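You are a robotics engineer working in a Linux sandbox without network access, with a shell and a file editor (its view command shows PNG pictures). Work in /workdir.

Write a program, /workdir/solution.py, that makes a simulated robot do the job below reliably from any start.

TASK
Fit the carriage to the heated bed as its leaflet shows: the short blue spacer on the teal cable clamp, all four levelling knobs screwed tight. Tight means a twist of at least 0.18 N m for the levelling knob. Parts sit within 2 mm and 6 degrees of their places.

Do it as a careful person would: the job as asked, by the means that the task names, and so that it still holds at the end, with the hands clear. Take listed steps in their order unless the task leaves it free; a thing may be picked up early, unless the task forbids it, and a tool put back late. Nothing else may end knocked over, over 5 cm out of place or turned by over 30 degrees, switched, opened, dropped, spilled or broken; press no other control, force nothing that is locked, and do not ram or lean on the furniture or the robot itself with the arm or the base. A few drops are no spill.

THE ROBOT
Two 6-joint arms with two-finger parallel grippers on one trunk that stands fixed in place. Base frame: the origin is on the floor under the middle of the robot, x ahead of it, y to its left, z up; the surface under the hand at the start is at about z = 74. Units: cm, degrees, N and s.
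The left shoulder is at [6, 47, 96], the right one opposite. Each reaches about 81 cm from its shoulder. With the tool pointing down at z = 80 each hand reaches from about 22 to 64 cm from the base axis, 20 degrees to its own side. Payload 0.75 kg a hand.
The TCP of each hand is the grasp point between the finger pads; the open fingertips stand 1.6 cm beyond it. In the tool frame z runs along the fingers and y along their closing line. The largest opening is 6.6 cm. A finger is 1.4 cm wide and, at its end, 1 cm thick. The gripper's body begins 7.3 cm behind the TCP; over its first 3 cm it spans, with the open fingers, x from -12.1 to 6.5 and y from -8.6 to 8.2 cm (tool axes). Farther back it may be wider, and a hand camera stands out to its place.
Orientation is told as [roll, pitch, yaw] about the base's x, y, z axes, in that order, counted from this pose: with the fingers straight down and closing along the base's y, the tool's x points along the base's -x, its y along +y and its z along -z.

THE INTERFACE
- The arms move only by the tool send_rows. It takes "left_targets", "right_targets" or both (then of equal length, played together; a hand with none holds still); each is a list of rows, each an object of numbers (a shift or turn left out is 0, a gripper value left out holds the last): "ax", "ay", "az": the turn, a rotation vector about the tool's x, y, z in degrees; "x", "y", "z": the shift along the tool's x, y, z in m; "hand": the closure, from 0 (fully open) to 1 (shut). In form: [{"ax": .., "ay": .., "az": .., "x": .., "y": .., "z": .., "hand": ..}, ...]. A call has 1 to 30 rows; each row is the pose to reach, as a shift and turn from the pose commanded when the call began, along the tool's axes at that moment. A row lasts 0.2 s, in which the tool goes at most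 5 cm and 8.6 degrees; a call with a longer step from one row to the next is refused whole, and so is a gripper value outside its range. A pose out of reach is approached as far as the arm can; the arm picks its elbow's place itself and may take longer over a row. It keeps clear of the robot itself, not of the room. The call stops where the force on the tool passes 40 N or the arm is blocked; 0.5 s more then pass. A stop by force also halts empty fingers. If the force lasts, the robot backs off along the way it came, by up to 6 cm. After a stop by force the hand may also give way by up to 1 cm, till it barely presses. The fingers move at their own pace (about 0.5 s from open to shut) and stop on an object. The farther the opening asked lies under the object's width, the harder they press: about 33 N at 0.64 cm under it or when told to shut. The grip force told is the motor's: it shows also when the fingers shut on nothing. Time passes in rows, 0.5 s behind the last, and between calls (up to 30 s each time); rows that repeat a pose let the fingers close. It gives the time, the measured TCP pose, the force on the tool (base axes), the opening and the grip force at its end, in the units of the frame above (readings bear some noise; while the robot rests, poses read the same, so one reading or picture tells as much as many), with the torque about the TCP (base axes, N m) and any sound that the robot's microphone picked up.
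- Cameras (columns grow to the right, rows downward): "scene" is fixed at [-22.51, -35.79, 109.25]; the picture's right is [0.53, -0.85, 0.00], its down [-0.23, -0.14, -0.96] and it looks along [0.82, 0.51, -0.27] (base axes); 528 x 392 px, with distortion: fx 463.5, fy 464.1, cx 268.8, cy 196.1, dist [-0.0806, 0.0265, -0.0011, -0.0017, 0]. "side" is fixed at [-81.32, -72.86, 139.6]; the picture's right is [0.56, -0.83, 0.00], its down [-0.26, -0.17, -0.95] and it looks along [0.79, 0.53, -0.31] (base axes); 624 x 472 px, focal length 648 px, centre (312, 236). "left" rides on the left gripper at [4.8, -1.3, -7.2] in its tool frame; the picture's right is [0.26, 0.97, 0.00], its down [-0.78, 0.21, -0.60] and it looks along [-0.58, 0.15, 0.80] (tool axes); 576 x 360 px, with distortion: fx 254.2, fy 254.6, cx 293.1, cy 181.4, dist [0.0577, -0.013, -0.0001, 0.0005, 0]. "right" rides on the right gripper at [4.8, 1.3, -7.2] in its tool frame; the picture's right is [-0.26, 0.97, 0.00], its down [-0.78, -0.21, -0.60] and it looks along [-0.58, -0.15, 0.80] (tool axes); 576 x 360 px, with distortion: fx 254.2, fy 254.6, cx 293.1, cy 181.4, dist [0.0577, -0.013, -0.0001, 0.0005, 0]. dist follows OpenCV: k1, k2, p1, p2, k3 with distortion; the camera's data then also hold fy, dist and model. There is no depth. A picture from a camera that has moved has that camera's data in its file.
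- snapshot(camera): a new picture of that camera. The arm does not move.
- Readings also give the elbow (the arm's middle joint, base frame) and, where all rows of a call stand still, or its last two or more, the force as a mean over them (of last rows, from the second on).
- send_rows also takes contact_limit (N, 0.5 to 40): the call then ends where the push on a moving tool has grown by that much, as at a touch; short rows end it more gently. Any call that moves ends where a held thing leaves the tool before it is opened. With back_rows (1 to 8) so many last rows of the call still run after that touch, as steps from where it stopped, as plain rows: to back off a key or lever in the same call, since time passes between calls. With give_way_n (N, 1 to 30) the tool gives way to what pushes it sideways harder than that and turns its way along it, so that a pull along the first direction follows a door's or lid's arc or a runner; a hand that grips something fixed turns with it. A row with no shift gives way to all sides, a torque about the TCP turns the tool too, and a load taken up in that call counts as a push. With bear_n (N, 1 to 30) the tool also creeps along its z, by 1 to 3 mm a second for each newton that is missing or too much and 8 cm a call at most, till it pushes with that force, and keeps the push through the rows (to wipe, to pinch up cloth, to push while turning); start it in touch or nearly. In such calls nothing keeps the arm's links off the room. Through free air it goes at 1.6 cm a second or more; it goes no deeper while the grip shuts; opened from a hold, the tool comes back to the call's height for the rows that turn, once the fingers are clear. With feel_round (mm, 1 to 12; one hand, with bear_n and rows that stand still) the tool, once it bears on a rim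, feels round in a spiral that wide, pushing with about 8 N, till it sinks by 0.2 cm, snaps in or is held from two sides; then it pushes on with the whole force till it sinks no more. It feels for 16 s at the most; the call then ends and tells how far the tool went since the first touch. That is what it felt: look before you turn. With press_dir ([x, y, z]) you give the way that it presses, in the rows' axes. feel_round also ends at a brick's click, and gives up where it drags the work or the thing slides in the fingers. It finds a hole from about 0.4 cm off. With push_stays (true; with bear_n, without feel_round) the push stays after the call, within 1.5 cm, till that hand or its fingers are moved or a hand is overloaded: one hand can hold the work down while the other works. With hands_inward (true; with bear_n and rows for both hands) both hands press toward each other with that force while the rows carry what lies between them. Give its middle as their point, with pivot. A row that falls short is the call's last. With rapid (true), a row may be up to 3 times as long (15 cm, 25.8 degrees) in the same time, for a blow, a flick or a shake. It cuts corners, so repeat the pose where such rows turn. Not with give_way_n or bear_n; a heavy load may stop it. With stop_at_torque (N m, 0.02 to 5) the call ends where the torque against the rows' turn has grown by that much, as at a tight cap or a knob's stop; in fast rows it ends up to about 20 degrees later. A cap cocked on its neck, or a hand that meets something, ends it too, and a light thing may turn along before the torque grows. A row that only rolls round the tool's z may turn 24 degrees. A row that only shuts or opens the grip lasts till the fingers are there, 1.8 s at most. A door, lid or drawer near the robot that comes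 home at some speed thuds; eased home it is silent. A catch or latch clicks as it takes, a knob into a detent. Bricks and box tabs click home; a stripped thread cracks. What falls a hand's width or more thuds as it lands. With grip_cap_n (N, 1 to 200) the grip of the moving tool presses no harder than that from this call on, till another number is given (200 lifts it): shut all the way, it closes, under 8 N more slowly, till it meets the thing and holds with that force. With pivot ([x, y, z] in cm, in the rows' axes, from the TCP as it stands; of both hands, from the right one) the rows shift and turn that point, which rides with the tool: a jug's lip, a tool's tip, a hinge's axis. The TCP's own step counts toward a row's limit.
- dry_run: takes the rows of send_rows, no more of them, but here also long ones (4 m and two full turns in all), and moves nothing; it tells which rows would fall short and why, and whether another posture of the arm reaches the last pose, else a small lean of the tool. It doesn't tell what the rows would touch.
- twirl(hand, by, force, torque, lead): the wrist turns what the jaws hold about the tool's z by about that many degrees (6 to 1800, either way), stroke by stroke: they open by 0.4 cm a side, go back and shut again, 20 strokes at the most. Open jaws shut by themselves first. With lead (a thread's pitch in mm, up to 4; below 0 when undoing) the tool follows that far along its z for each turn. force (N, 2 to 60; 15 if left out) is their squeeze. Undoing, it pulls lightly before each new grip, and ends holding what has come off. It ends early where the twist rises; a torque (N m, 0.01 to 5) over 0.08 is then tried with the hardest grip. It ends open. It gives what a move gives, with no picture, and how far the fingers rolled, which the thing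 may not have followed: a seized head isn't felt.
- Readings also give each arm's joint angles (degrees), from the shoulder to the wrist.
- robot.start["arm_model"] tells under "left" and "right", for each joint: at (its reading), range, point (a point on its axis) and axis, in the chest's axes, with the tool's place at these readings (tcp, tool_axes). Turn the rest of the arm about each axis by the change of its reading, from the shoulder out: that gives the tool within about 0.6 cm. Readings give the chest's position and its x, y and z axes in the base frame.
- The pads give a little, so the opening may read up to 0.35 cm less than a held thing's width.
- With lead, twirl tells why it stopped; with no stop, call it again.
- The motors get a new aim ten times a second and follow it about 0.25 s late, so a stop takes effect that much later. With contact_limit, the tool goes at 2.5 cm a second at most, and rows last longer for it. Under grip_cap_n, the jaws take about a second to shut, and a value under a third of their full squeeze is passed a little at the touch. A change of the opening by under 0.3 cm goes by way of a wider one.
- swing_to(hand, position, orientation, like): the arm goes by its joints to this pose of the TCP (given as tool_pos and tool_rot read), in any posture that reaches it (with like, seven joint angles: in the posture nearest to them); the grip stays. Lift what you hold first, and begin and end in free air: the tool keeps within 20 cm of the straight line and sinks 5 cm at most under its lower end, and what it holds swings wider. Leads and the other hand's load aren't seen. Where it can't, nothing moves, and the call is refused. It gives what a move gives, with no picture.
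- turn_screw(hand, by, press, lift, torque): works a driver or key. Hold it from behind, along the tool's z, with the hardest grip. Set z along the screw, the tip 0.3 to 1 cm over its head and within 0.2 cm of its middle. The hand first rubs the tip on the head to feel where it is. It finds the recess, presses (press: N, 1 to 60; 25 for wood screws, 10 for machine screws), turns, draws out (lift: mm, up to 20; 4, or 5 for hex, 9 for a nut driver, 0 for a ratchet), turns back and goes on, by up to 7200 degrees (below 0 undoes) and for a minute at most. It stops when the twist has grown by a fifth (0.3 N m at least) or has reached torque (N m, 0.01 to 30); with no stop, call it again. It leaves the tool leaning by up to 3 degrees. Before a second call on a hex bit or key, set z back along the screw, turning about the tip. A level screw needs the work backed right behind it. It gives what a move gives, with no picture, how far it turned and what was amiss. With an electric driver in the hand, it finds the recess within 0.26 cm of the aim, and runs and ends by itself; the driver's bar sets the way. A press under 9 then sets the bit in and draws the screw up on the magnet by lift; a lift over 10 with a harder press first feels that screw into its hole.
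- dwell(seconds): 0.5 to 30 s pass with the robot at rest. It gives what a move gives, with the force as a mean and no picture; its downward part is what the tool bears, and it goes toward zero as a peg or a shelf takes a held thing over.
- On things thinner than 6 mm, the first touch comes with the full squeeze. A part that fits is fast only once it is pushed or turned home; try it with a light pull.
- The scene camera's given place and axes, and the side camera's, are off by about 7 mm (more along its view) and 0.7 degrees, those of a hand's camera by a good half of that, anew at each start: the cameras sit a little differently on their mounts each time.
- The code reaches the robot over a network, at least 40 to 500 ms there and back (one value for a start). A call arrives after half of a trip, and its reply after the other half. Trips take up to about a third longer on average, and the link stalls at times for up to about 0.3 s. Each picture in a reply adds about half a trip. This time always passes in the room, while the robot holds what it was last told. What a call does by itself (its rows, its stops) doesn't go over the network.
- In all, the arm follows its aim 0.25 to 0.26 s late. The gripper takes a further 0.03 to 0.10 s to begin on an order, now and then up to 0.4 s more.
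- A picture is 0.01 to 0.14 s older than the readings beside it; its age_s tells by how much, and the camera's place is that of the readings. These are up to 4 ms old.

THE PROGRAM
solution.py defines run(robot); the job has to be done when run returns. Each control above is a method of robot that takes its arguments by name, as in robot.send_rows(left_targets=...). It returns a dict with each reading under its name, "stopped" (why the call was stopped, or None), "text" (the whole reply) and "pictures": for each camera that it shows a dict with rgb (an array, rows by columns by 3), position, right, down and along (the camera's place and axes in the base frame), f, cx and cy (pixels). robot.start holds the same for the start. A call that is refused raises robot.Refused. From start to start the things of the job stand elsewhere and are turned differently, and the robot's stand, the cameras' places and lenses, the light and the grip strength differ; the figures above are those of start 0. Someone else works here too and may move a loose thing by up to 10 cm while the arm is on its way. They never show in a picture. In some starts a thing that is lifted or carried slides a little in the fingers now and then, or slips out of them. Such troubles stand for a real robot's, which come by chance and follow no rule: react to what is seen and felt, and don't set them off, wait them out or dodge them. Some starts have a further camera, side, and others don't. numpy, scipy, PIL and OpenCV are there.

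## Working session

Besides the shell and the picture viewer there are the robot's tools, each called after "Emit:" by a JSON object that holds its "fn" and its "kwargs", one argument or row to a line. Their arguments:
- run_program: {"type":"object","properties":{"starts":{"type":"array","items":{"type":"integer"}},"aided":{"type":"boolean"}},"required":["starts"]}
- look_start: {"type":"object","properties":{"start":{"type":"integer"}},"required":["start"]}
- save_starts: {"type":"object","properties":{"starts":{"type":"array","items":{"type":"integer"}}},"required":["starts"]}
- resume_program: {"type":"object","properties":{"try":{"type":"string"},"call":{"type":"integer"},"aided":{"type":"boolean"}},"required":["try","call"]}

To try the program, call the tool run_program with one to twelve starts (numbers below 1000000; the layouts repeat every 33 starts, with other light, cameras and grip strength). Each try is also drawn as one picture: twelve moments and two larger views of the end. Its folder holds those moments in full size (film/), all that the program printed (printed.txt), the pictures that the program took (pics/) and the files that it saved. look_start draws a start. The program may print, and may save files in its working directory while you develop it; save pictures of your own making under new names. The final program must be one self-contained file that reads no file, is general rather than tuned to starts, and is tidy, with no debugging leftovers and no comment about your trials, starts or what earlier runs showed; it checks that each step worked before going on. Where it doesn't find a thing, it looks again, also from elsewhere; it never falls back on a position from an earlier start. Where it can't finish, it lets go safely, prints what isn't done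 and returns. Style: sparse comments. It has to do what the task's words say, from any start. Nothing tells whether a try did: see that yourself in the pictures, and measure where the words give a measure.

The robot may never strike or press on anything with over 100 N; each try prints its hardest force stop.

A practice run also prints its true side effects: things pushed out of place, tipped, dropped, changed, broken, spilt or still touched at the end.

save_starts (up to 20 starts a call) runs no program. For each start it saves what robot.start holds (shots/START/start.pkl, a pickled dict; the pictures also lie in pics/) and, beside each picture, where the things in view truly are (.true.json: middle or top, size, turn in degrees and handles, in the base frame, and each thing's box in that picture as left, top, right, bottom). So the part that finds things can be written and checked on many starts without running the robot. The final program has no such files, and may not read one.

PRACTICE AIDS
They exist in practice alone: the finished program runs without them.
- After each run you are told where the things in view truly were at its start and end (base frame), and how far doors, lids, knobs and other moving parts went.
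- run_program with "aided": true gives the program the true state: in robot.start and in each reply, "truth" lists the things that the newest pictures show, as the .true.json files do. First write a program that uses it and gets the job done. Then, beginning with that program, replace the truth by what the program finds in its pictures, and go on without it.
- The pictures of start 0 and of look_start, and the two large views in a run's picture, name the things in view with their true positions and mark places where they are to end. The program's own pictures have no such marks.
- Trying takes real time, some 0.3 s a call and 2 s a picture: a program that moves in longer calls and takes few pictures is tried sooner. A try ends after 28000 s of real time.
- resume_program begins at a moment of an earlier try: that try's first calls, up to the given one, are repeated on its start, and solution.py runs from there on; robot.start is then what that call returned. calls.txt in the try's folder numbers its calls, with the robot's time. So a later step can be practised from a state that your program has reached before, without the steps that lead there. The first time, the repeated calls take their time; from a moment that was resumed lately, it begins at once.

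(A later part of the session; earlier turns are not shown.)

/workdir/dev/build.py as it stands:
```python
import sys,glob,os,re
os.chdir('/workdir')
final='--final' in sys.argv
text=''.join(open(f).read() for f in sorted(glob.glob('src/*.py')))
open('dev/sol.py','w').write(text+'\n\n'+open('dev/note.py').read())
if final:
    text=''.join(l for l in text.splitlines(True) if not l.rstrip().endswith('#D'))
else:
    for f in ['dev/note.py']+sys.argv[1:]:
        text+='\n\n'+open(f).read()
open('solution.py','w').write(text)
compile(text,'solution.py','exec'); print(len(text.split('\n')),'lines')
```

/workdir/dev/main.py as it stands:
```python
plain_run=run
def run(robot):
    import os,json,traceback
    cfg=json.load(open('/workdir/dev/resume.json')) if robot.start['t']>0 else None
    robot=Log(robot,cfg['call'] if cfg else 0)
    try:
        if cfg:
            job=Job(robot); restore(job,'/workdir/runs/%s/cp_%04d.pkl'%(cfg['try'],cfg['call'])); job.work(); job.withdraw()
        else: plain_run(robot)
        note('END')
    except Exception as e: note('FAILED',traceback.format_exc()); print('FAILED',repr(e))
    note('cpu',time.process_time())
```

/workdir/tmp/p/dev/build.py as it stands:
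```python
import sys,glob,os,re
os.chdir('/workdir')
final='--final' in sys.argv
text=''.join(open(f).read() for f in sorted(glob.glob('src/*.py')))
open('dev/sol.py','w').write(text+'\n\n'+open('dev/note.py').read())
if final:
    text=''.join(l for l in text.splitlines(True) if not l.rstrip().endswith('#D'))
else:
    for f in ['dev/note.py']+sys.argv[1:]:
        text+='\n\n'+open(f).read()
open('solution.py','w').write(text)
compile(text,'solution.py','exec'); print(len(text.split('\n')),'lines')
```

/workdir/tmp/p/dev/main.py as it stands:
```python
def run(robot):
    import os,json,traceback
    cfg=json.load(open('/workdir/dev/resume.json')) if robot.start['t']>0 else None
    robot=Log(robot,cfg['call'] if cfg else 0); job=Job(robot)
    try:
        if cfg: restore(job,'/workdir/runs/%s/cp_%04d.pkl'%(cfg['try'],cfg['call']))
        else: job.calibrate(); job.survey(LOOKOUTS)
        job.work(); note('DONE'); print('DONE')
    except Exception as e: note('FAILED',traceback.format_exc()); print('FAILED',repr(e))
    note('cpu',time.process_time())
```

```bash
cd /workdir; for r in runs/051_*; do echo == $r; grep -E "INJECT|STUCK|TROUBLE|confirm|inspect|STOPPED" $r/notes.txt | cut -c1-150 | grep -B1 -A4 -E "STUCK|TROUBLE" | grep -v INJECT | head -24; done
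```

```text
== runs/051_start3021
  83  151 confirm True tall spacer [-0.03 -0.12  0.1 ] 0.15 5 0.07 TRUE [40.5, 7.5, 78.5] y136 t18 TRUE [46.9, 0.5, 76.5] y-90 t0
  83  151 STUCK [[-0.11 -0.09  0.  ]
  83  151 TROUBLE a tall spacer isn't in its place
  93  169 inspect tall spacer <[40.32  7.73 78.67] z[-0.06 -0.29  0.96] y-1> [0.89 0.45 0.26 0.33 0.52 0.49 0.45] TRUE [40.5, 7.5, 78.5] y136 t18
 113  218 STOPPED F[-1.0, 1.0, 0.2] T[-0.09, -0.03, -0.04] gap1.46 ['the left tool went since the first touch: [0.0, 0.17, -0.71]', 'stopped in row 3 
 121  226 confirm True tall spacer [-0.09 -0.06  0.16] 0.78 56 0.80 TRUE [40.3, 8.2, 76.2] y-35 t0 TRUE [46.7, 0.9, 76.5] y-91 t0
 126  236 inspect tall spacer <[52.17 30.09 75.79] z[-0.   -0.01  1.  ] y0> [0.93 0.43 0.4  0.41 0.36 0.47 0.4 ] TRUE [52.5, 29.7, 75.7] y-167 t0
--
 153  283 confirm True tall spacer [ 0.02 -0.19  0.15] 0.25 12 0.17 TRUE [40.1, -6.0, 78.5] y153 t19 TRUE [46.7, 0.9, 76.5] y-91 t0
 153  283 STUCK [[-0.09 -0.    0.  ]
 153  283 TROUBLE a tall spacer isn't in its place
 164  304 inspect tall spacer <[40.11 -5.88 78.54] z[-0.15  0.29  0.95] y1> [0.96 0.36 0.39 0.53 0.56 0.49 0.29] TRUE [40.1, -6.0, 78.5] y153 t19
 184  337 confirm True tall spacer [-0.02  0.03  0.16] 0.75 49 0.80 TRUE [40.1, -6.5, 76.2] y128 t0 TRUE [46.5, 0.6, 76.5] y-90 t0
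 192  359 inspect tall spacer <[66.06 27.34 74.94] z[-0.01 -0.03  1.  ] y0> [0.86 0.48 0.42 0.42 0.28 0.41 0.35] TRUE [66.2, 27.1, 74.9] y-129 t0
 216  411 inspect tall spacer <[41.14  0.77 76.27] z[-0.01 -0.01  1.  ] y0> [0.96 0.5  0.31 0.51 0.47 0.44 0.46] TRUE [41.3, 0.6, 76.2] y110 t0
== runs/051_start5017
 135  254 confirm True tall spacer [0. 0. 0.] 0.00 0 0.00 TRUE [45.8, -4.9, 76.2] y-59 t180 TRUE [41.9, 0.5, 76.5] y-90 t0
 135  254 TROUBLE a tall spacer isn't in its place
 145  271 inspect tall spacer <[45.92 -5.03 76.36] z[ 0.   -0.01  1.  ] y0> [0.88 0.5  0.36 0.46 0.53 0.51 0.44] TRUE [45.8, -4.9, 76.2] y-59 t180
 167  315 confirm True tall spacer [-0.02 -0.05  0.19] 0.26 51 0.73 TRUE [35.5, -6.7, 76.2] y55 t180 TRUE [41.9, 0.5, 76.5] y-90 t0
 172  328 inspect tall spacer <[57.36 -5.52 75.72] z[-0.03 -0.02  1.  ] y-0> [0.92 0.51 0.49 0.51 0.54 0.31 0.27] TRUE [57.1, -5.4, 75.7] y-86 t0
 175  335 TROUBLE the tall spacer is no longer there
 189  357 inspect tall spacer <[ 55.65 -13.44  75.56] z[-0.02 -0.01  1.  ] y0> [0.96 0.38 0.37 0.48 0.4  0.35 0.45] TRUE [55.3, -13.2, 75.7] y-73 t0
 209  389 confirm True tall spacer [-0.07 -0.08  0.23] 1.13 55 0.79 TRUE [47.5, -6.7, 76.2] y-93 t0 TRUE [41.9, 0.5, 76.5] y-90 t0
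 216  404 inspect short spacer <[50.73 23.81 75.43] z[-0.01 -0.    1.  ] y0> [0.9  0.73 0.66 0.56 0.68 0.73 0.64] TRUE [50.6, 23.9, 75.4] y-66 t0
== runs/051_start5026
 111  201 confirm True tall spacer [ 0.06 -0.35  0.3 ] 0.44 15 0.21 TRUE [35.4, 17.5, 78.5] y-16 t25 TRUE [41.9, 10.5, 76.5] y-90 t0
 111  201 STUCK [[-0.23 -0.19  0.  ]
 111  201 TROUBLE a tall spacer isn't in its place
 121  218 inspect tall spacer <[35.65 17.55 78.67] z[-0.16 -0.36  0.92] y-2> [0.91 0.49 0.42 0.36 0.64 0.44 0.48] TRUE [35.4, 17.5, 78.5] y-16 t25
 142  254 confirm True tall spacer [-0.04 -0.11  0.26] 0.34 58 0.83 TRUE [35.4, 17.9, 76.2] y178 t0 TRUE [41.8, 10.6, 76.5] y-90 t0
 146  262 inspect tall spacer <[27.01 42.49 74.89] z[ 1.   -0.02  0.06] y-1> [0.51 0.92 0.92 0.34 0.39 0.36 0.92] TRUE [26.7, 42.4, 74.8] y88 t90
 169  312 inspect tall spacer <[37.07 10.93 76.45] z[-0.01  0.02  1.  ] y-0> [0.89 0.5  0.43 0.36 0.53 0.48 0.44] TRUE [36.9, 10.9, 76.2] y-116 t180
== runs/051_start5044
```

```bash
cd /workdir; python3 dev/build.py dev/main.py
```

```text
2139 lines
```

Emit:
{"fn": "run_program", "kwargs": {
  "starts": [3028,5017,5026,5044,5027,5063,5054,5116,5083,5015],
  "aided": true
}}

```text
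start 3028: the program ran to its end; ended at 1548 s after 730 calls; force stops 0; side effects: none; picture: runs/052_start3028/film.png
truly, at the start (base frame, cm): tall spacer middle [38.2, 14.5, 75.7], turned -139.0 degrees; tall spacer middle [57.3, 12.6, 75.7], turned -72.0 degrees; tall spacer middle [44.7, 26.8, 75.7], turned -25.0 degrees; short spacer middle [43.7, 33.7, 75.4], turned 70.0 degrees; bed carriage middle [38.5, -22.2, 76.9], turned -113.0 degrees; levelling knob middle [27.3, 17.8, 75.2], turned 129.0 degrees; levelling knob middle [35.3, 23.6, 75.5], turned 59.0 degrees; levelling knob middle [53.6, 32.8, 75.5], turned -57.0 degrees; levelling knob middle [56.5, 1.5, 75.5], turned -26.0 degrees; heated bed middle [41.9, 0.5, 76.5], turned -90.0 degrees; heated bed kit board middle [44.0, 0.5, 74.9], turned -90.0 degrees
truly, at the end (base frame, cm): tall spacer middle [36.6, 7.3, 76.2], turned 50.0 degrees; tall spacer middle [36.4, -7.1, 76.2], turned -133.0 degrees; tall spacer middle [48.5, -7.3, 76.2], turned 49.0 degrees; short spacer middle [48.5, 7.1, 76.5], turned -9.0 degrees; bed carriage middle [42.6, 0.0, 78.2], turned 89.0 degrees; levelling knob middle [36.6, 7.2, 78.2], turned 47.0 degrees; levelling knob middle [48.6, 7.1, 78.2], turned 158.0 degrees; levelling knob middle [36.5, -7.2, 78.2], turned 40.0 degrees; levelling knob middle [48.5, -7.3, 78.2], turned 118.0 degrees; heated bed middle [42.9, 0.0, 76.5], turned -90.0 degrees; heated bed kit board middle [44.2, 0.5, 74.9], turned -90.0 degrees
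The carriage is fitted and all four knobs are tight.

start 5017: the program ran to its end; ended at 1547 s after 732 calls; force stops 0; side effects: none; picture: runs/052_start5017/film.png
truly, at the start (base frame, cm): tall spacer middle [26.1, 26.7, 74.8], turned -89.0 degrees; tall spacer middle [53.7, -2.4, 75.7], turned -128.0 degrees; tall spacer middle [57.1, -5.4, 75.7], turned -86.0 degrees; short spacer middle [50.6, 23.9, 75.4], turned -66.0 degrees; bed carriage middle [42.6, -30.8, 76.3], turned 157.0 degrees; levelling knob middle [40.7, 17.6, 75.5], turned -63.0 degrees; levelling knob middle [42.8, 30.6, 75.5], turned 179.0 degrees; levelling knob middle [27.0, 17.7, 74.9], turned -167.0 degrees; levelling knob middle [58.4, 5.6, 75.5], turned 16.0 degrees; heated bed middle [41.9, 0.5, 76.5], turned -90.0 degrees; heated bed kit board middle [44.0, 0.5, 74.9], turned -90.0 degrees; heated bed leaflet middle [77.0, 8.6, 87.3], turned -85.0 degrees
truly, at the end (base frame, cm): tall spacer middle [36.2, 7.3, 76.2], turned 108.0 degrees; tall spacer middle [48.7, -6.7, 76.2], turned 171.0 degrees; tall spacer middle [36.6, -7.1, 76.2], turned 159.0 degrees; short spacer middle [48.2, 7.7, 76.5], turned -154.0 degrees; bed carriage middle [42.4, 0.2, 78.2], turned -88.0 degrees; levelling knob middle [48.2, 7.7, 78.2], turned 44.0 degrees; levelling knob middle [36.6, -7.1, 78.2], turned -92.0 degrees; levelling knob middle [36.2, 7.3, 78.2], turned 72.0 degrees; levelling knob middle [48.6, -6.7, 78.2], turned 117.0 degrees; heated bed middle [42.8, 0.3, 76.5], turned -88.0 degrees; heated bed kit board middle [44.2, 0.5, 74.9], turned -90.0 degrees
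Trying again: the tall spacer is no longer there.
The carriage is fitted and all four knobs are tight.

start 5026: the program ran to its end; ended at 1417 s after 675 calls; force stops 0; side effects: none; picture: runs/052_start5026/film.png
truly, at the start (base frame, cm): tall spacer middle [33.1, 40.2, 75.7], turned 145.0 degrees; tall spacer middle [26.7, 42.4, 74.8], turned 88.0 degrees; tall spacer middle [41.0, 27.7, 75.7], turned -110.0 degrees; short spacer middle [26.2, 29.2, 74.6], turned -118.0 degrees; bed carriage middle [50.8, -13.1, 76.9], turned -14.0 degrees; levelling knob middle [41.7, 41.4, 75.5], turned -152.0 degrees; levelling knob middle [46.8, 25.7, 75.5], turned -145.0 degrees; levelling knob middle [55.3, 17.5, 75.5], turned 112.0 degrees; levelling knob middle [48.3, 39.6, 75.5], turned 171.0 degrees; heated bed middle [41.9, 10.5, 76.5], turned -90.0 degrees; heated bed kit board middle [44.0, 10.5, 74.9], turned -90.0 degrees
truly, at the end (base frame, cm): tall spacer middle [33.2, 19.1, 76.2], turned -14.0 degrees; tall spacer middle [45.2, 4.7, 76.2], turned -93.0 degrees; tall spacer middle [33.2, 4.7, 76.2], turned -131.0 degrees; short spacer middle [45.2, 19.1, 76.5], turned -87.0 degrees; bed carriage middle [39.2, 11.9, 78.2], turned 90.0 degrees; levelling knob middle [45.2, 19.1, 78.2], turned -54.0 degrees; levelling knob middle [33.2, 19.0, 78.2], turned 5.0 degrees; levelling knob middle [45.2, 4.7, 78.2], turned 144.0 degrees; levelling knob middle [33.2, 4.6, 78.2], turned -54.0 degrees; heated bed middle [39.6, 11.9, 76.5], turned -90.0 degrees; heated bed kit board middle [44.2, 10.3, 74.9], turned -90.0 degrees
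The carriage is fitted and all four knobs are tight.

start 5044: the program ran to its end; ended at 1424 s after 683 calls; force stops 0; side effects: none; picture: runs/052_start5044/film.png
truly, at the start (base frame, cm): tall spacer middle [35.9, 32.6, 75.7], turned -68.0 degrees; tall spacer middle [30.6, 14.7, 75.7], turned 163.0 degrees; tall spacer middle [34.0, 15.8, 75.7], turned 127.0 degrees; short spacer middle [29.9, 22.3, 75.4], turned 0.0 degrees; bed carriage middle [45.7, -29.8, 76.4], turned 104.0 degrees; levelling knob middle [55.3, 30.4, 75.5], turned -99.0 degrees; levelling knob middle [59.1, 10.8, 75.5], turned 121.0 degrees; levelling knob middle [58.9, 0.2, 75.5], turned 120.0 degrees; levelling knob middle [45.9, 23.7, 75.5], turned -11.0 degrees; heated bed middle [41.9, 0.5, 76.5], turned -90.0 degrees; heated bed kit board middle [44.0, 0.5, 74.9], turned -90.0 degrees
truly, at the end (base frame, cm): tall spacer middle [48.4, -7.0, 76.2], turned -127.0 degrees; tall spacer middle [36.2, 7.2, 76.2], turned -4.0 degrees; tall spacer middle [36.5, -7.2, 76.2], turned 173.0 degrees; short spacer middle [48.2, 7.4, 76.5], turned -52.0 degrees; bed carriage middle [42.4, 0.0, 78.2], turned -89.0 degrees; levelling knob middle [48.2, 7.4, 78.2], turned 8.0 degrees; levelling knob middle [36.5, -7.2, 78.2], turned 159.0 degrees; levelling knob middle [48.5, -7.0, 78.2], turned 134.0 degrees; levelling knob middle [36.2, 7.2, 78.2], turned 128.0 degrees; heated bed middle [42.7, 0.1, 76.5], turned -89.0 degrees; heated bed kit board middle [44.2, 0.5, 74.9], turned -90.0 degrees
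The carriage is fitted and all four knobs are tight.

start 5027: the program ran to its end; ended at 1673 s after 733 calls; force stops 0; side effects: none; picture: runs/052_start5027/film.png
truly, at the start (base frame, cm): tall spacer middle [62.5, -9.9, 75.7], turned -24.0 degrees; tall spacer middle [39.7, 32.2, 75.7], turned -64.0 degrees; tall spacer middle [31.3, -2.8, 74.9], turned -107.0 degrees; short spacer middle [46.2, 19.2, 75.4], turned -84.0 degrees; bed carriage middle [57.5, -25.9, 76.7], turned 18.0 degrees; levelling knob middle [41.8, 27.0, 75.5], turned -81.0 degrees; levelling knob middle [53.3, 14.9, 75.5], turned 164.0 degrees; levelling knob middle [54.0, 30.0, 75.5], turned 77.0 degrees; levelling knob middle [60.9, 24.0, 75.5], turned 94.0 degrees; heated bed middle [46.9, 0.5, 76.5], turned -90.0 degrees; heated bed kit board middle [49.0, 0.5, 74.9], turned -90.0 degrees
truly, at the end (base frame, cm): tall spacer middle [52.8, -6.5, 76.2], turned -53.0 degrees; tall spacer middle [40.8, -6.7, 76.2], turned 127.0 degrees; tall spacer middle [40.6, 7.7, 76.2], turned -28.0 degrees; short spacer middle [52.6, 7.9, 76.5], turned -178.0 degrees; bed carriage middle [46.7, 0.6, 78.2], turned 91.0 degrees; levelling knob middle [40.6, 7.7, 78.2], turned 81.0 degrees; levelling knob middle [40.9, -6.7, 78.2], turned -55.0 degrees; levelling knob middle [52.9, -6.5, 78.2], turned 64.0 degrees; levelling knob middle [52.6, 7.9, 78.2], turned -13.0 degrees; heated bed middle [47.1, 0.6, 76.5], turned -89.0 degrees
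The carriage is fitted and all four knobs are tight.

start 5063: the program ran to its end; ended at 1569 s after 741 calls; force stops 0; side effects: none; picture: runs/052_start5063/film.png
truly, at the start (base frame, cm): tall spacer middle [47.7, 35.5, 75.7], turned -57.0 degrees; tall spacer middle [36.6, 17.0, 75.7], turned -56.0 degrees; tall spacer middle [53.6, 37.0, 75.7], turned 172.0 degrees; short spacer middle [52.1, 17.4, 75.4], turned 12.0 degrees; bed carriage middle [46.8, -15.1, 76.9], turned 89.0 degrees; levelling knob middle [58.6, 24.0, 75.5], turned 12.0 degrees; levelling knob middle [38.1, 33.0, 75.5], turned 113.0 degrees; levelling knob middle [63.8, 34.9, 75.5], turned 91.0 degrees; levelling knob middle [32.4, 26.3, 75.3], turned -54.0 degrees; heated bed middle [46.9, 5.5, 76.5], turned -90.0 degrees; heated bed kit board middle [49.0, 5.5, 74.9], turned -90.0 degrees
truly, at the end (base frame, cm): tall spacer middle [40.0, -1.7, 76.2], turned -34.0 degrees; tall spacer middle [40.5, 12.7, 76.2], turned 125.0 degrees; tall spacer middle [52.0, -2.1, 76.2], turned 165.0 degrees; short spacer middle [52.5, 12.4, 76.5], turned -147.0 degrees; bed carriage middle [46.2, 5.4, 78.2], turned 88.0 degrees; levelling knob middle [40.0, -1.6, 78.2], turned 126.0 degrees; levelling knob middle [52.5, 12.3, 78.2], turned -140.0 degrees; levelling knob middle [52.0, -2.0, 78.2], turned 12.0 degrees; levelling knob middle [40.5, 12.8, 78.2], turned -15.0 degrees; heated bed middle [46.6, 5.3, 76.5], turned -92.0 degrees; heated bed kit board middle [49.2, 5.4, 74.9], turned -90.0 degrees
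Trying again: the tall spacer is no longer there.
Trying again: a short spacer isn't in its place.
The carriage is fitted and all four knobs are tight.

start 5054: the program ran to its end; ended at 1635 s after 762 calls; force stops 0; side effects: none; picture: runs/052_start5054/film.png
truly, at the start (base frame, cm): tall spacer middle [50.7, 37.9, 75.7], turned -139.0 degrees; tall spacer middle [35.8, 24.0, 75.7], turned 172.0 degrees; tall spacer middle [53.7, -8.6, 75.7], turned -168.0 degrees; short spacer middle [46.0, 35.3, 75.4], turned -28.0 degrees; bed carriage middle [33.9, -18.9, 76.5], turned -76.0 degrees; levelling knob middle [28.8, 21.5, 75.5], turned 18.0 degrees; levelling knob middle [55.5, 10.4, 75.5], turned 72.0 degrees; levelling knob middle [38.1, 37.7, 75.5], turned 41.0 degrees; levelling knob middle [64.9, 32.6, 74.8], turned -81.0 degrees; heated bed middle [41.9, 5.5, 76.5], turned -90.0 degrees; heated bed kit board middle [44.0, 5.5, 74.9], turned -90.0 degrees
truly, at the end (base frame, cm): tall spacer middle [35.4, -1.7, 76.2], turned 10.0 degrees; tall spacer middle [36.0, 12.6, 76.2], turned 8.0 degrees; tall spacer middle [47.3, -2.3, 76.2], turned -114.0 degrees; short spacer middle [47.9, 12.1, 76.5], turned 110.0 degrees; bed carriage middle [41.6, 5.2, 78.2], turned -93.0 degrees; levelling knob middle [48.0, 12.1, 78.2], turned 48.0 degrees; levelling knob middle [35.4, -1.8, 78.2], turned -37.0 degrees; levelling knob middle [36.0, 12.6, 78.2], turned -178.0 degrees; levelling knob middle [47.4, -2.3, 78.2], turned -158.0 degrees; heated bed middle [42.1, 5.2, 76.5], turned -92.0 degrees; heated bed kit board middle [44.2, 5.4, 74.9], turned -90.0 degrees
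Trying again: the tall spacer is no longer there.
Trying again: the tall spacer is no longer there.
Not fitted: carriage.

start 5116: the program ran to its end; ended at 1537 s after 728 calls; force stops 0; side effects: none; picture: runs/052_start5116/film.png
truly, at the start (base frame, cm): tall spacer middle [26.1, 26.7, 74.8], turned -89.0 degrees; tall spacer middle [53.7, -2.4, 75.7], turned -128.0 degrees; tall spacer middle [57.1, -5.4, 75.7], turned -86.0 degrees; short spacer middle [50.6, 23.9, 75.4], turned -66.0 degrees; bed carriage middle [42.6, -30.8, 76.3], turned 157.0 degrees; levelling knob middle [40.7, 17.6, 75.5], turned -63.0 degrees; levelling knob middle [42.8, 30.6, 75.5], turned 179.0 degrees; levelling knob middle [27.0, 17.7, 74.9], turned -167.0 degrees; levelling knob middle [58.4, 5.6, 75.5], turned 16.0 degrees; heated bed middle [41.9, 0.5, 76.5], turned -90.0 degrees; heated bed kit board middle [44.0, 0.5, 74.9], turned -90.0 degrees; heated bed leaflet middle [77.0, 8.6, 87.3], turned -85.0 degrees
truly, at the end (base frame, cm): tall spacer middle [36.2, 7.4, 76.2], turned 116.0 degrees; tall spacer middle [48.3, -6.8, 76.2], turned 168.0 degrees; tall spacer middle [36.3, -7.0, 76.2], turned 157.0 degrees; short spacer middle [48.1, 7.5, 76.5], turned -151.0 degrees; bed carriage middle [42.3, 0.2, 78.2], turned -90.0 degrees; levelling knob middle [48.2, 7.5, 78.2], turned 45.0 degrees; levelling knob middle [36.3, -7.0, 78.2], turned -88.0 degrees; levelling knob middle [36.2, 7.4, 78.2], turned 38.0 degrees; levelling knob middle [48.3, -6.9, 78.2], turned 107.0 degrees; heated bed middle [42.7, 0.3, 76.5], turned -89.0 degrees; heated bed kit board middle [44.2, 0.5, 74.9], turned -90.0 degrees
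The carriage is fitted and all four knobs are tight.

start 5083: the program ran to its end; ended at 1683 s after 717 calls; force stops 0; side effects: none; picture: runs/052_start5083/film.png
truly, at the start (base frame, cm): tall spacer middle [26.1, 26.7, 74.8], turned -89.0 degrees; tall spacer middle [53.7, -2.4, 75.7], turned -128.0 degrees; tall spacer middle [57.1, -5.4, 75.7], turned -86.0 degrees; short spacer middle [50.6, 23.9, 75.4], turned -66.0 degrees; bed carriage middle [42.6, -30.8, 76.3], turned 157.0 degrees; levelling knob middle [40.7, 17.6, 75.5], turned -63.0 degrees; levelling knob middle [42.8, 30.6, 75.5], turned 179.0 degrees; levelling knob middle [27.0, 17.7, 74.9], turned -167.0 degrees; levelling knob middle [58.4, 5.6, 75.5], turned 16.0 degrees; heated bed middle [41.9, 0.5, 76.5], turned -90.0 degrees; heated bed kit board middle [44.0, 0.5, 74.9], turned -90.0 degrees
truly, at the end (base frame, cm): tall spacer middle [36.3, 7.2, 76.2], turned 76.0 degrees; tall spacer middle [48.3, -7.1, 76.2], turned 167.0 degrees; tall spacer middle [36.3, -7.2, 76.2], turned 159.0 degrees; short spacer middle [48.2, 7.3, 76.5], turned -169.0 degrees; bed carriage middle [42.3, 0.0, 78.2], turned -90.0 degrees; levelling knob middle [48.3, 7.3, 78.2], turned 48.0 degrees; levelling knob middle [36.4, -7.2, 78.2], turned -73.0 degrees; levelling knob middle [36.3, 7.2, 78.2], turned 29.0 degrees; levelling knob middle [48.4, -7.1, 78.2], turned -132.0 degrees; heated bed middle [42.7, 0.1, 76.5], turned -90.0 degrees; heated bed kit board middle [44.2, 0.5, 74.9], turned -90.0 degrees
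The carriage is fitted and all four knobs are tight.

start 5015: the program ran to its end; ended at 1386 s after 660 calls; force stops 0; side effects: none; picture: runs/052_start5015/film.png
truly, at the start (base frame, cm): tall spacer middle [56.9, 4.9, 75.7], turned -170.0 degrees; tall spacer middle [35.4, 27.7, 75.7], turned 177.0 degrees; tall spacer middle [42.7, 32.5, 75.7], turned -120.0 degrees; short spacer middle [51.3, 30.0, 75.4], turned -166.0 degrees; bed carriage middle [53.7, -24.6, 76.6], turned -95.0 degrees; levelling knob middle [31.0, -15.3, 75.5], turned -12.0 degrees; levelling knob middle [54.4, 18.3, 75.5], turned -114.0 degrees; levelling knob middle [57.2, -1.2, 75.5], turned -105.0 degrees; levelling knob middle [31.7, 22.1, 75.5], turned 159.0 degrees; heated bed middle [41.9, 0.5, 76.5], turned -90.0 degrees; heated bed kit board middle [44.0, 0.5, 74.9], turned -90.0 degrees; heated bed leaflet middle [75.5, -6.2, 87.3], turned -93.0 degrees
truly, at the end (base frame, cm): tall spacer middle [47.5, -7.8, 76.2], turned 176.0 degrees; tall spacer middle [35.3, 6.5, 76.2], turned 7.0 degrees; tall spacer middle [35.5, -7.9, 76.2], turned 101.0 degrees; short spacer middle [47.3, 6.6, 76.5], turned 104.0 degrees; bed carriage middle [41.4, -0.7, 78.2], turned -89.0 degrees; levelling knob middle [35.5, -8.0, 78.2], turned 174.0 degrees; levelling knob middle [47.4, 6.6, 78.2], turned -29.0 degrees; levelling knob middle [47.5, -7.8, 78.2], turned -28.0 degrees; levelling knob middle [35.4, 6.4, 78.2], turned -57.0 degrees; heated bed middle [41.8, -0.7, 76.5], turned -89.0 degrees; heated bed kit board middle [44.3, 0.6, 74.9], turned -90.0 degrees
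The carriage is fitted and all four knobs are tight.
```

```bash
cd /workdir; echo 5054; grep -B6 -A1 TROUBLE runs/052_start5054/notes.txt | grep -v wider | cut -c1-190; tail -32 runs/052_start5054/notes.txt | grep -E "carriage|CHECK" | cut -c1-150;  echo 5063; grep -B7 -A3 TROUBLE runs/052_start5063/notes.txt | grep -v wider| cut -c1-200; grep -h "confirm.*carriage" runs/052_*/notes.txt | awk '{for(i=1;i<=NF;i++) if($i=="TRUE"){printf "%s/%s ",$(i-2),$(i-1); break}}'
```

```text
5054
 115  232    offset [-0.    0.08  0.69] 0.08  held [0.43 0.01 0.83] 1.20 23 0.74 bed 77 0.87 F [ 2.9 -1.3  4.3] TRUE [35.6, -1.6, 79.6] y12 t0 TRUE [41.9, 5.4, 76.5] y-90 t0
 117  236    offset [-0.11 -0.07 -0.93] 0.13  held [0.28 0.02 1.04] 8.19 22 0.73 bed 73 0.87 F [-6.2  7.9  3.8] TRUE [35.5, -1.7, 78.2] y12 t0 TRUE [41.9, 5.4, 76.5] y-90 t0
 117  236    offset [-0.11 -0.07 -0.93] 0.13  held [0.28 0.02 1.04] 8.19 22 0.73 bed 73 0.87 F [-6.2  7.9  3.8] TRUE [35.5, -1.7, 78.2] y12 t0 TRUE [41.9, 5.4, 76.5] y-90 t0
 119  238    offset [-0.14 -0.21 -1.84] 0.25  held [0.17 0.04 1.27] 8.64 22 0.73 bed 71 0.88 F [-0.3 -0.4  4.2] TRUE [35.5, -1.7, 77.5] y12 t0 TRUE [41.9, 5.4, 76.5] y-90 t0
 123  242 confirm True tall spacer [-0.02  0.04  0.14] 0.85 54 0.77 TRUE [35.5, -1.8, 76.2] y12 t0 TRUE [41.9, 5.4, 76.5] y-90 t0
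 123  242 CHECKPOINT tall spacer
 129  256 TROUBLE the tall spacer is no longer there
 134  264 CHECKPOINT tall spacer
 140  278 TROUBLE the tall spacer is no longer there
 145  286 CHECKPOINT tall spacer
 754 1614 confirm True carriage [-0.04  0.01 -0.04] 0.78 82 0.58 TRUE [41.6, 5.2, 78.2] y-93 t0 TRUE [42.1, 5.2, 76.5] y-92 t0
 754 1614 CHECK 3 False
 754 1614 confirm True carriage [-0.04  0.01 -0.04] 0.78 82 0.58 TRUE [41.6, 5.2, 78.2] y-93 t0 TRUE [42.1, 5.2, 76.5] y-92 t0
 756 1620 confirm True carriage [-0.06  0.05  0.04] 0.43 104 0.58 TRUE [41.6, 5.2, 78.2] y-93 t0 TRUE [42.1, 5.2, 76.5] y-92 t0
 756 1620 CHECK 2 False
 756 1620 confirm True carriage [-0.06  0.05  0.04] 0.43 104 0.58 TRUE [41.6, 5.2, 78.2] y-93 t0 TRUE [42.1, 5.2, 76.5] y-92 t0
 758 1624 confirm True carriage [ 0.26 -0.03 -0.07] 1.72 69 0.33 TRUE [41.6, 5.2, 78.2] y-93 t0 TRUE [42.1, 5.2, 76.5] y-92 t0
 758 1624 CHECK 4 False
 758 1624 confirm True carriage [ 0.26 -0.03 -0.07] 1.72 69 0.33 TRUE [41.6, 5.2, 78.2] y-93 t0 TRUE [42.1, 5.2, 76.5] y-92 t0
 761 1632 confirm True carriage [0.23 0.15 0.56] 6.60 41 0.27 TRUE [41.6, 5.2, 78.2] y-93 t0 TRUE [42.1, 5.2, 76.5] y-92 t0
 761 1632 CHECK 4 False
 761 1632 confirm True carriage [0.23 0.15 0.56] 6.60 41 0.27 TRUE [41.6, 5.2, 78.2] y-93 t0 TRUE [42.1, 5.2, 76.5] y-92 t0
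5063
  49   84   loose levelling knob [-8.49 27.62  0.2 ] 28.76
  49   84   loose levelling knob [12.35 18.58  0.13] 26.83
  49   84   loose short spacer [ 5.6  11.89  0.2 ] 18.76
  49   84   loose tall spacer [-17.73  -1.8    0.2 ] 29.31
  49   84   loose carriage [ -0.03 -20.7    1.74] 99
  49   84   loose levelling knob [17.77 29.34  0.14] 29.01
  49   84 CHECKPOINT tall spacer
  54   95 TROUBLE the tall spacer is no longer there
  59  103 CHECKPOINT tall spacer
  64  113 inspect tall spacer <[37.06 16.76 75.75] z[ 0.01 -0.01  1.  ] y0> [0.99 0.57 0.55 0.35 0.49 0.51 0.54] TRUE [36.6, 17.0, 75.7] y-56 t0
  64  113 plan tall spacer 1.49 left <[0.39 0.   1.  ] z[ 0.  0. -1.] y75>
--
 161  296    offset [ 0.03 -0.02 -0.47] 0.04  held [0.16 0.08 1.9 ] 14.39 25 0.78 bed 144 0.97 F [-1.4  1.2  9.6] TRUE [52.2, 12.6, 78.7] y102 t3 TRUE [46.9, 5.5, 76.5] y-90 t0
 163  299    offset [ 0.33 -0.09 -0.58] 0.34  held [0.14 0.08 1.94] 14.65 27 0.84 bed 144 0.97 F [-2.2  4.6 15.8] TRUE [52.5, 12.5, 78.6] y102 t4 TRUE [46.9, 5.5, 76.5] y-90 t0
 167  303 confirm True short spacer [0. 0. 0.] 0.00 0 0.00 TRUE [53.2, 8.9, 76.1] y48 t90 TRUE [46.9, 5.5, 76.5] y-90 t0
 169  306 confirm True short spacer [0. 0. 0.] 0.00 0 0.00 TRUE [53.2, 8.9, 76.1] y48 t90 TRUE [46.9, 5.5, 76.5] y-90 t0
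 171  310 confirm True short spacer [0. 0. 0.] 0.00 0 0.00 TRUE [53.2, 8.9, 76.1] y48 t90 TRUE [46.9, 5.5, 76.5] y-90 t0
 174  317 confirm True short spacer [0. 0. 0.] 0.00 0 0.00 TRUE [53.2, 8.9, 76.1] y48 t90 TRUE [46.9, 5.5, 76.5] y-90 t0
 174  317 TROUBLE a short spacer isn't in its place
 179  324 CHECKPOINT short spacer
 184  334 inspect short spacer <[53.77  8.48 76.11] z[-0.74  0.67 -0.02] y-39> [0.41 0.35 0.7  0.66 0.39 0.86 0.9 ] TRUE [53.2, 8.9, 76.1] y48 t90
 184  334 plan short spacer 35.75 left <[0.39 0.   1.62] z[-0.85 -0.    0.53] y0>
187/0.97 156/0.92 156/0.92 176/0.96 157/0.96 157/0.96 171/0.92 93/0.66 93/0.66 141/0.82 141/0.82 194/0.96 88/0.84 88/0.84 133/0.82 110/0.79 110/0.79 165/0.93 141/0.99 141/0.99 177/0.87 82/0.58 82/0.58 104/0.58 104/0.58 69/0.33 69/0.33 41/0.27 41/0.27 206/0.94 87/0.65 87/0.65 159/0.88 159/0.88 182/0.88 102/0.80 102/0.80 169/0.90 98/0.79 98/0.79 
```

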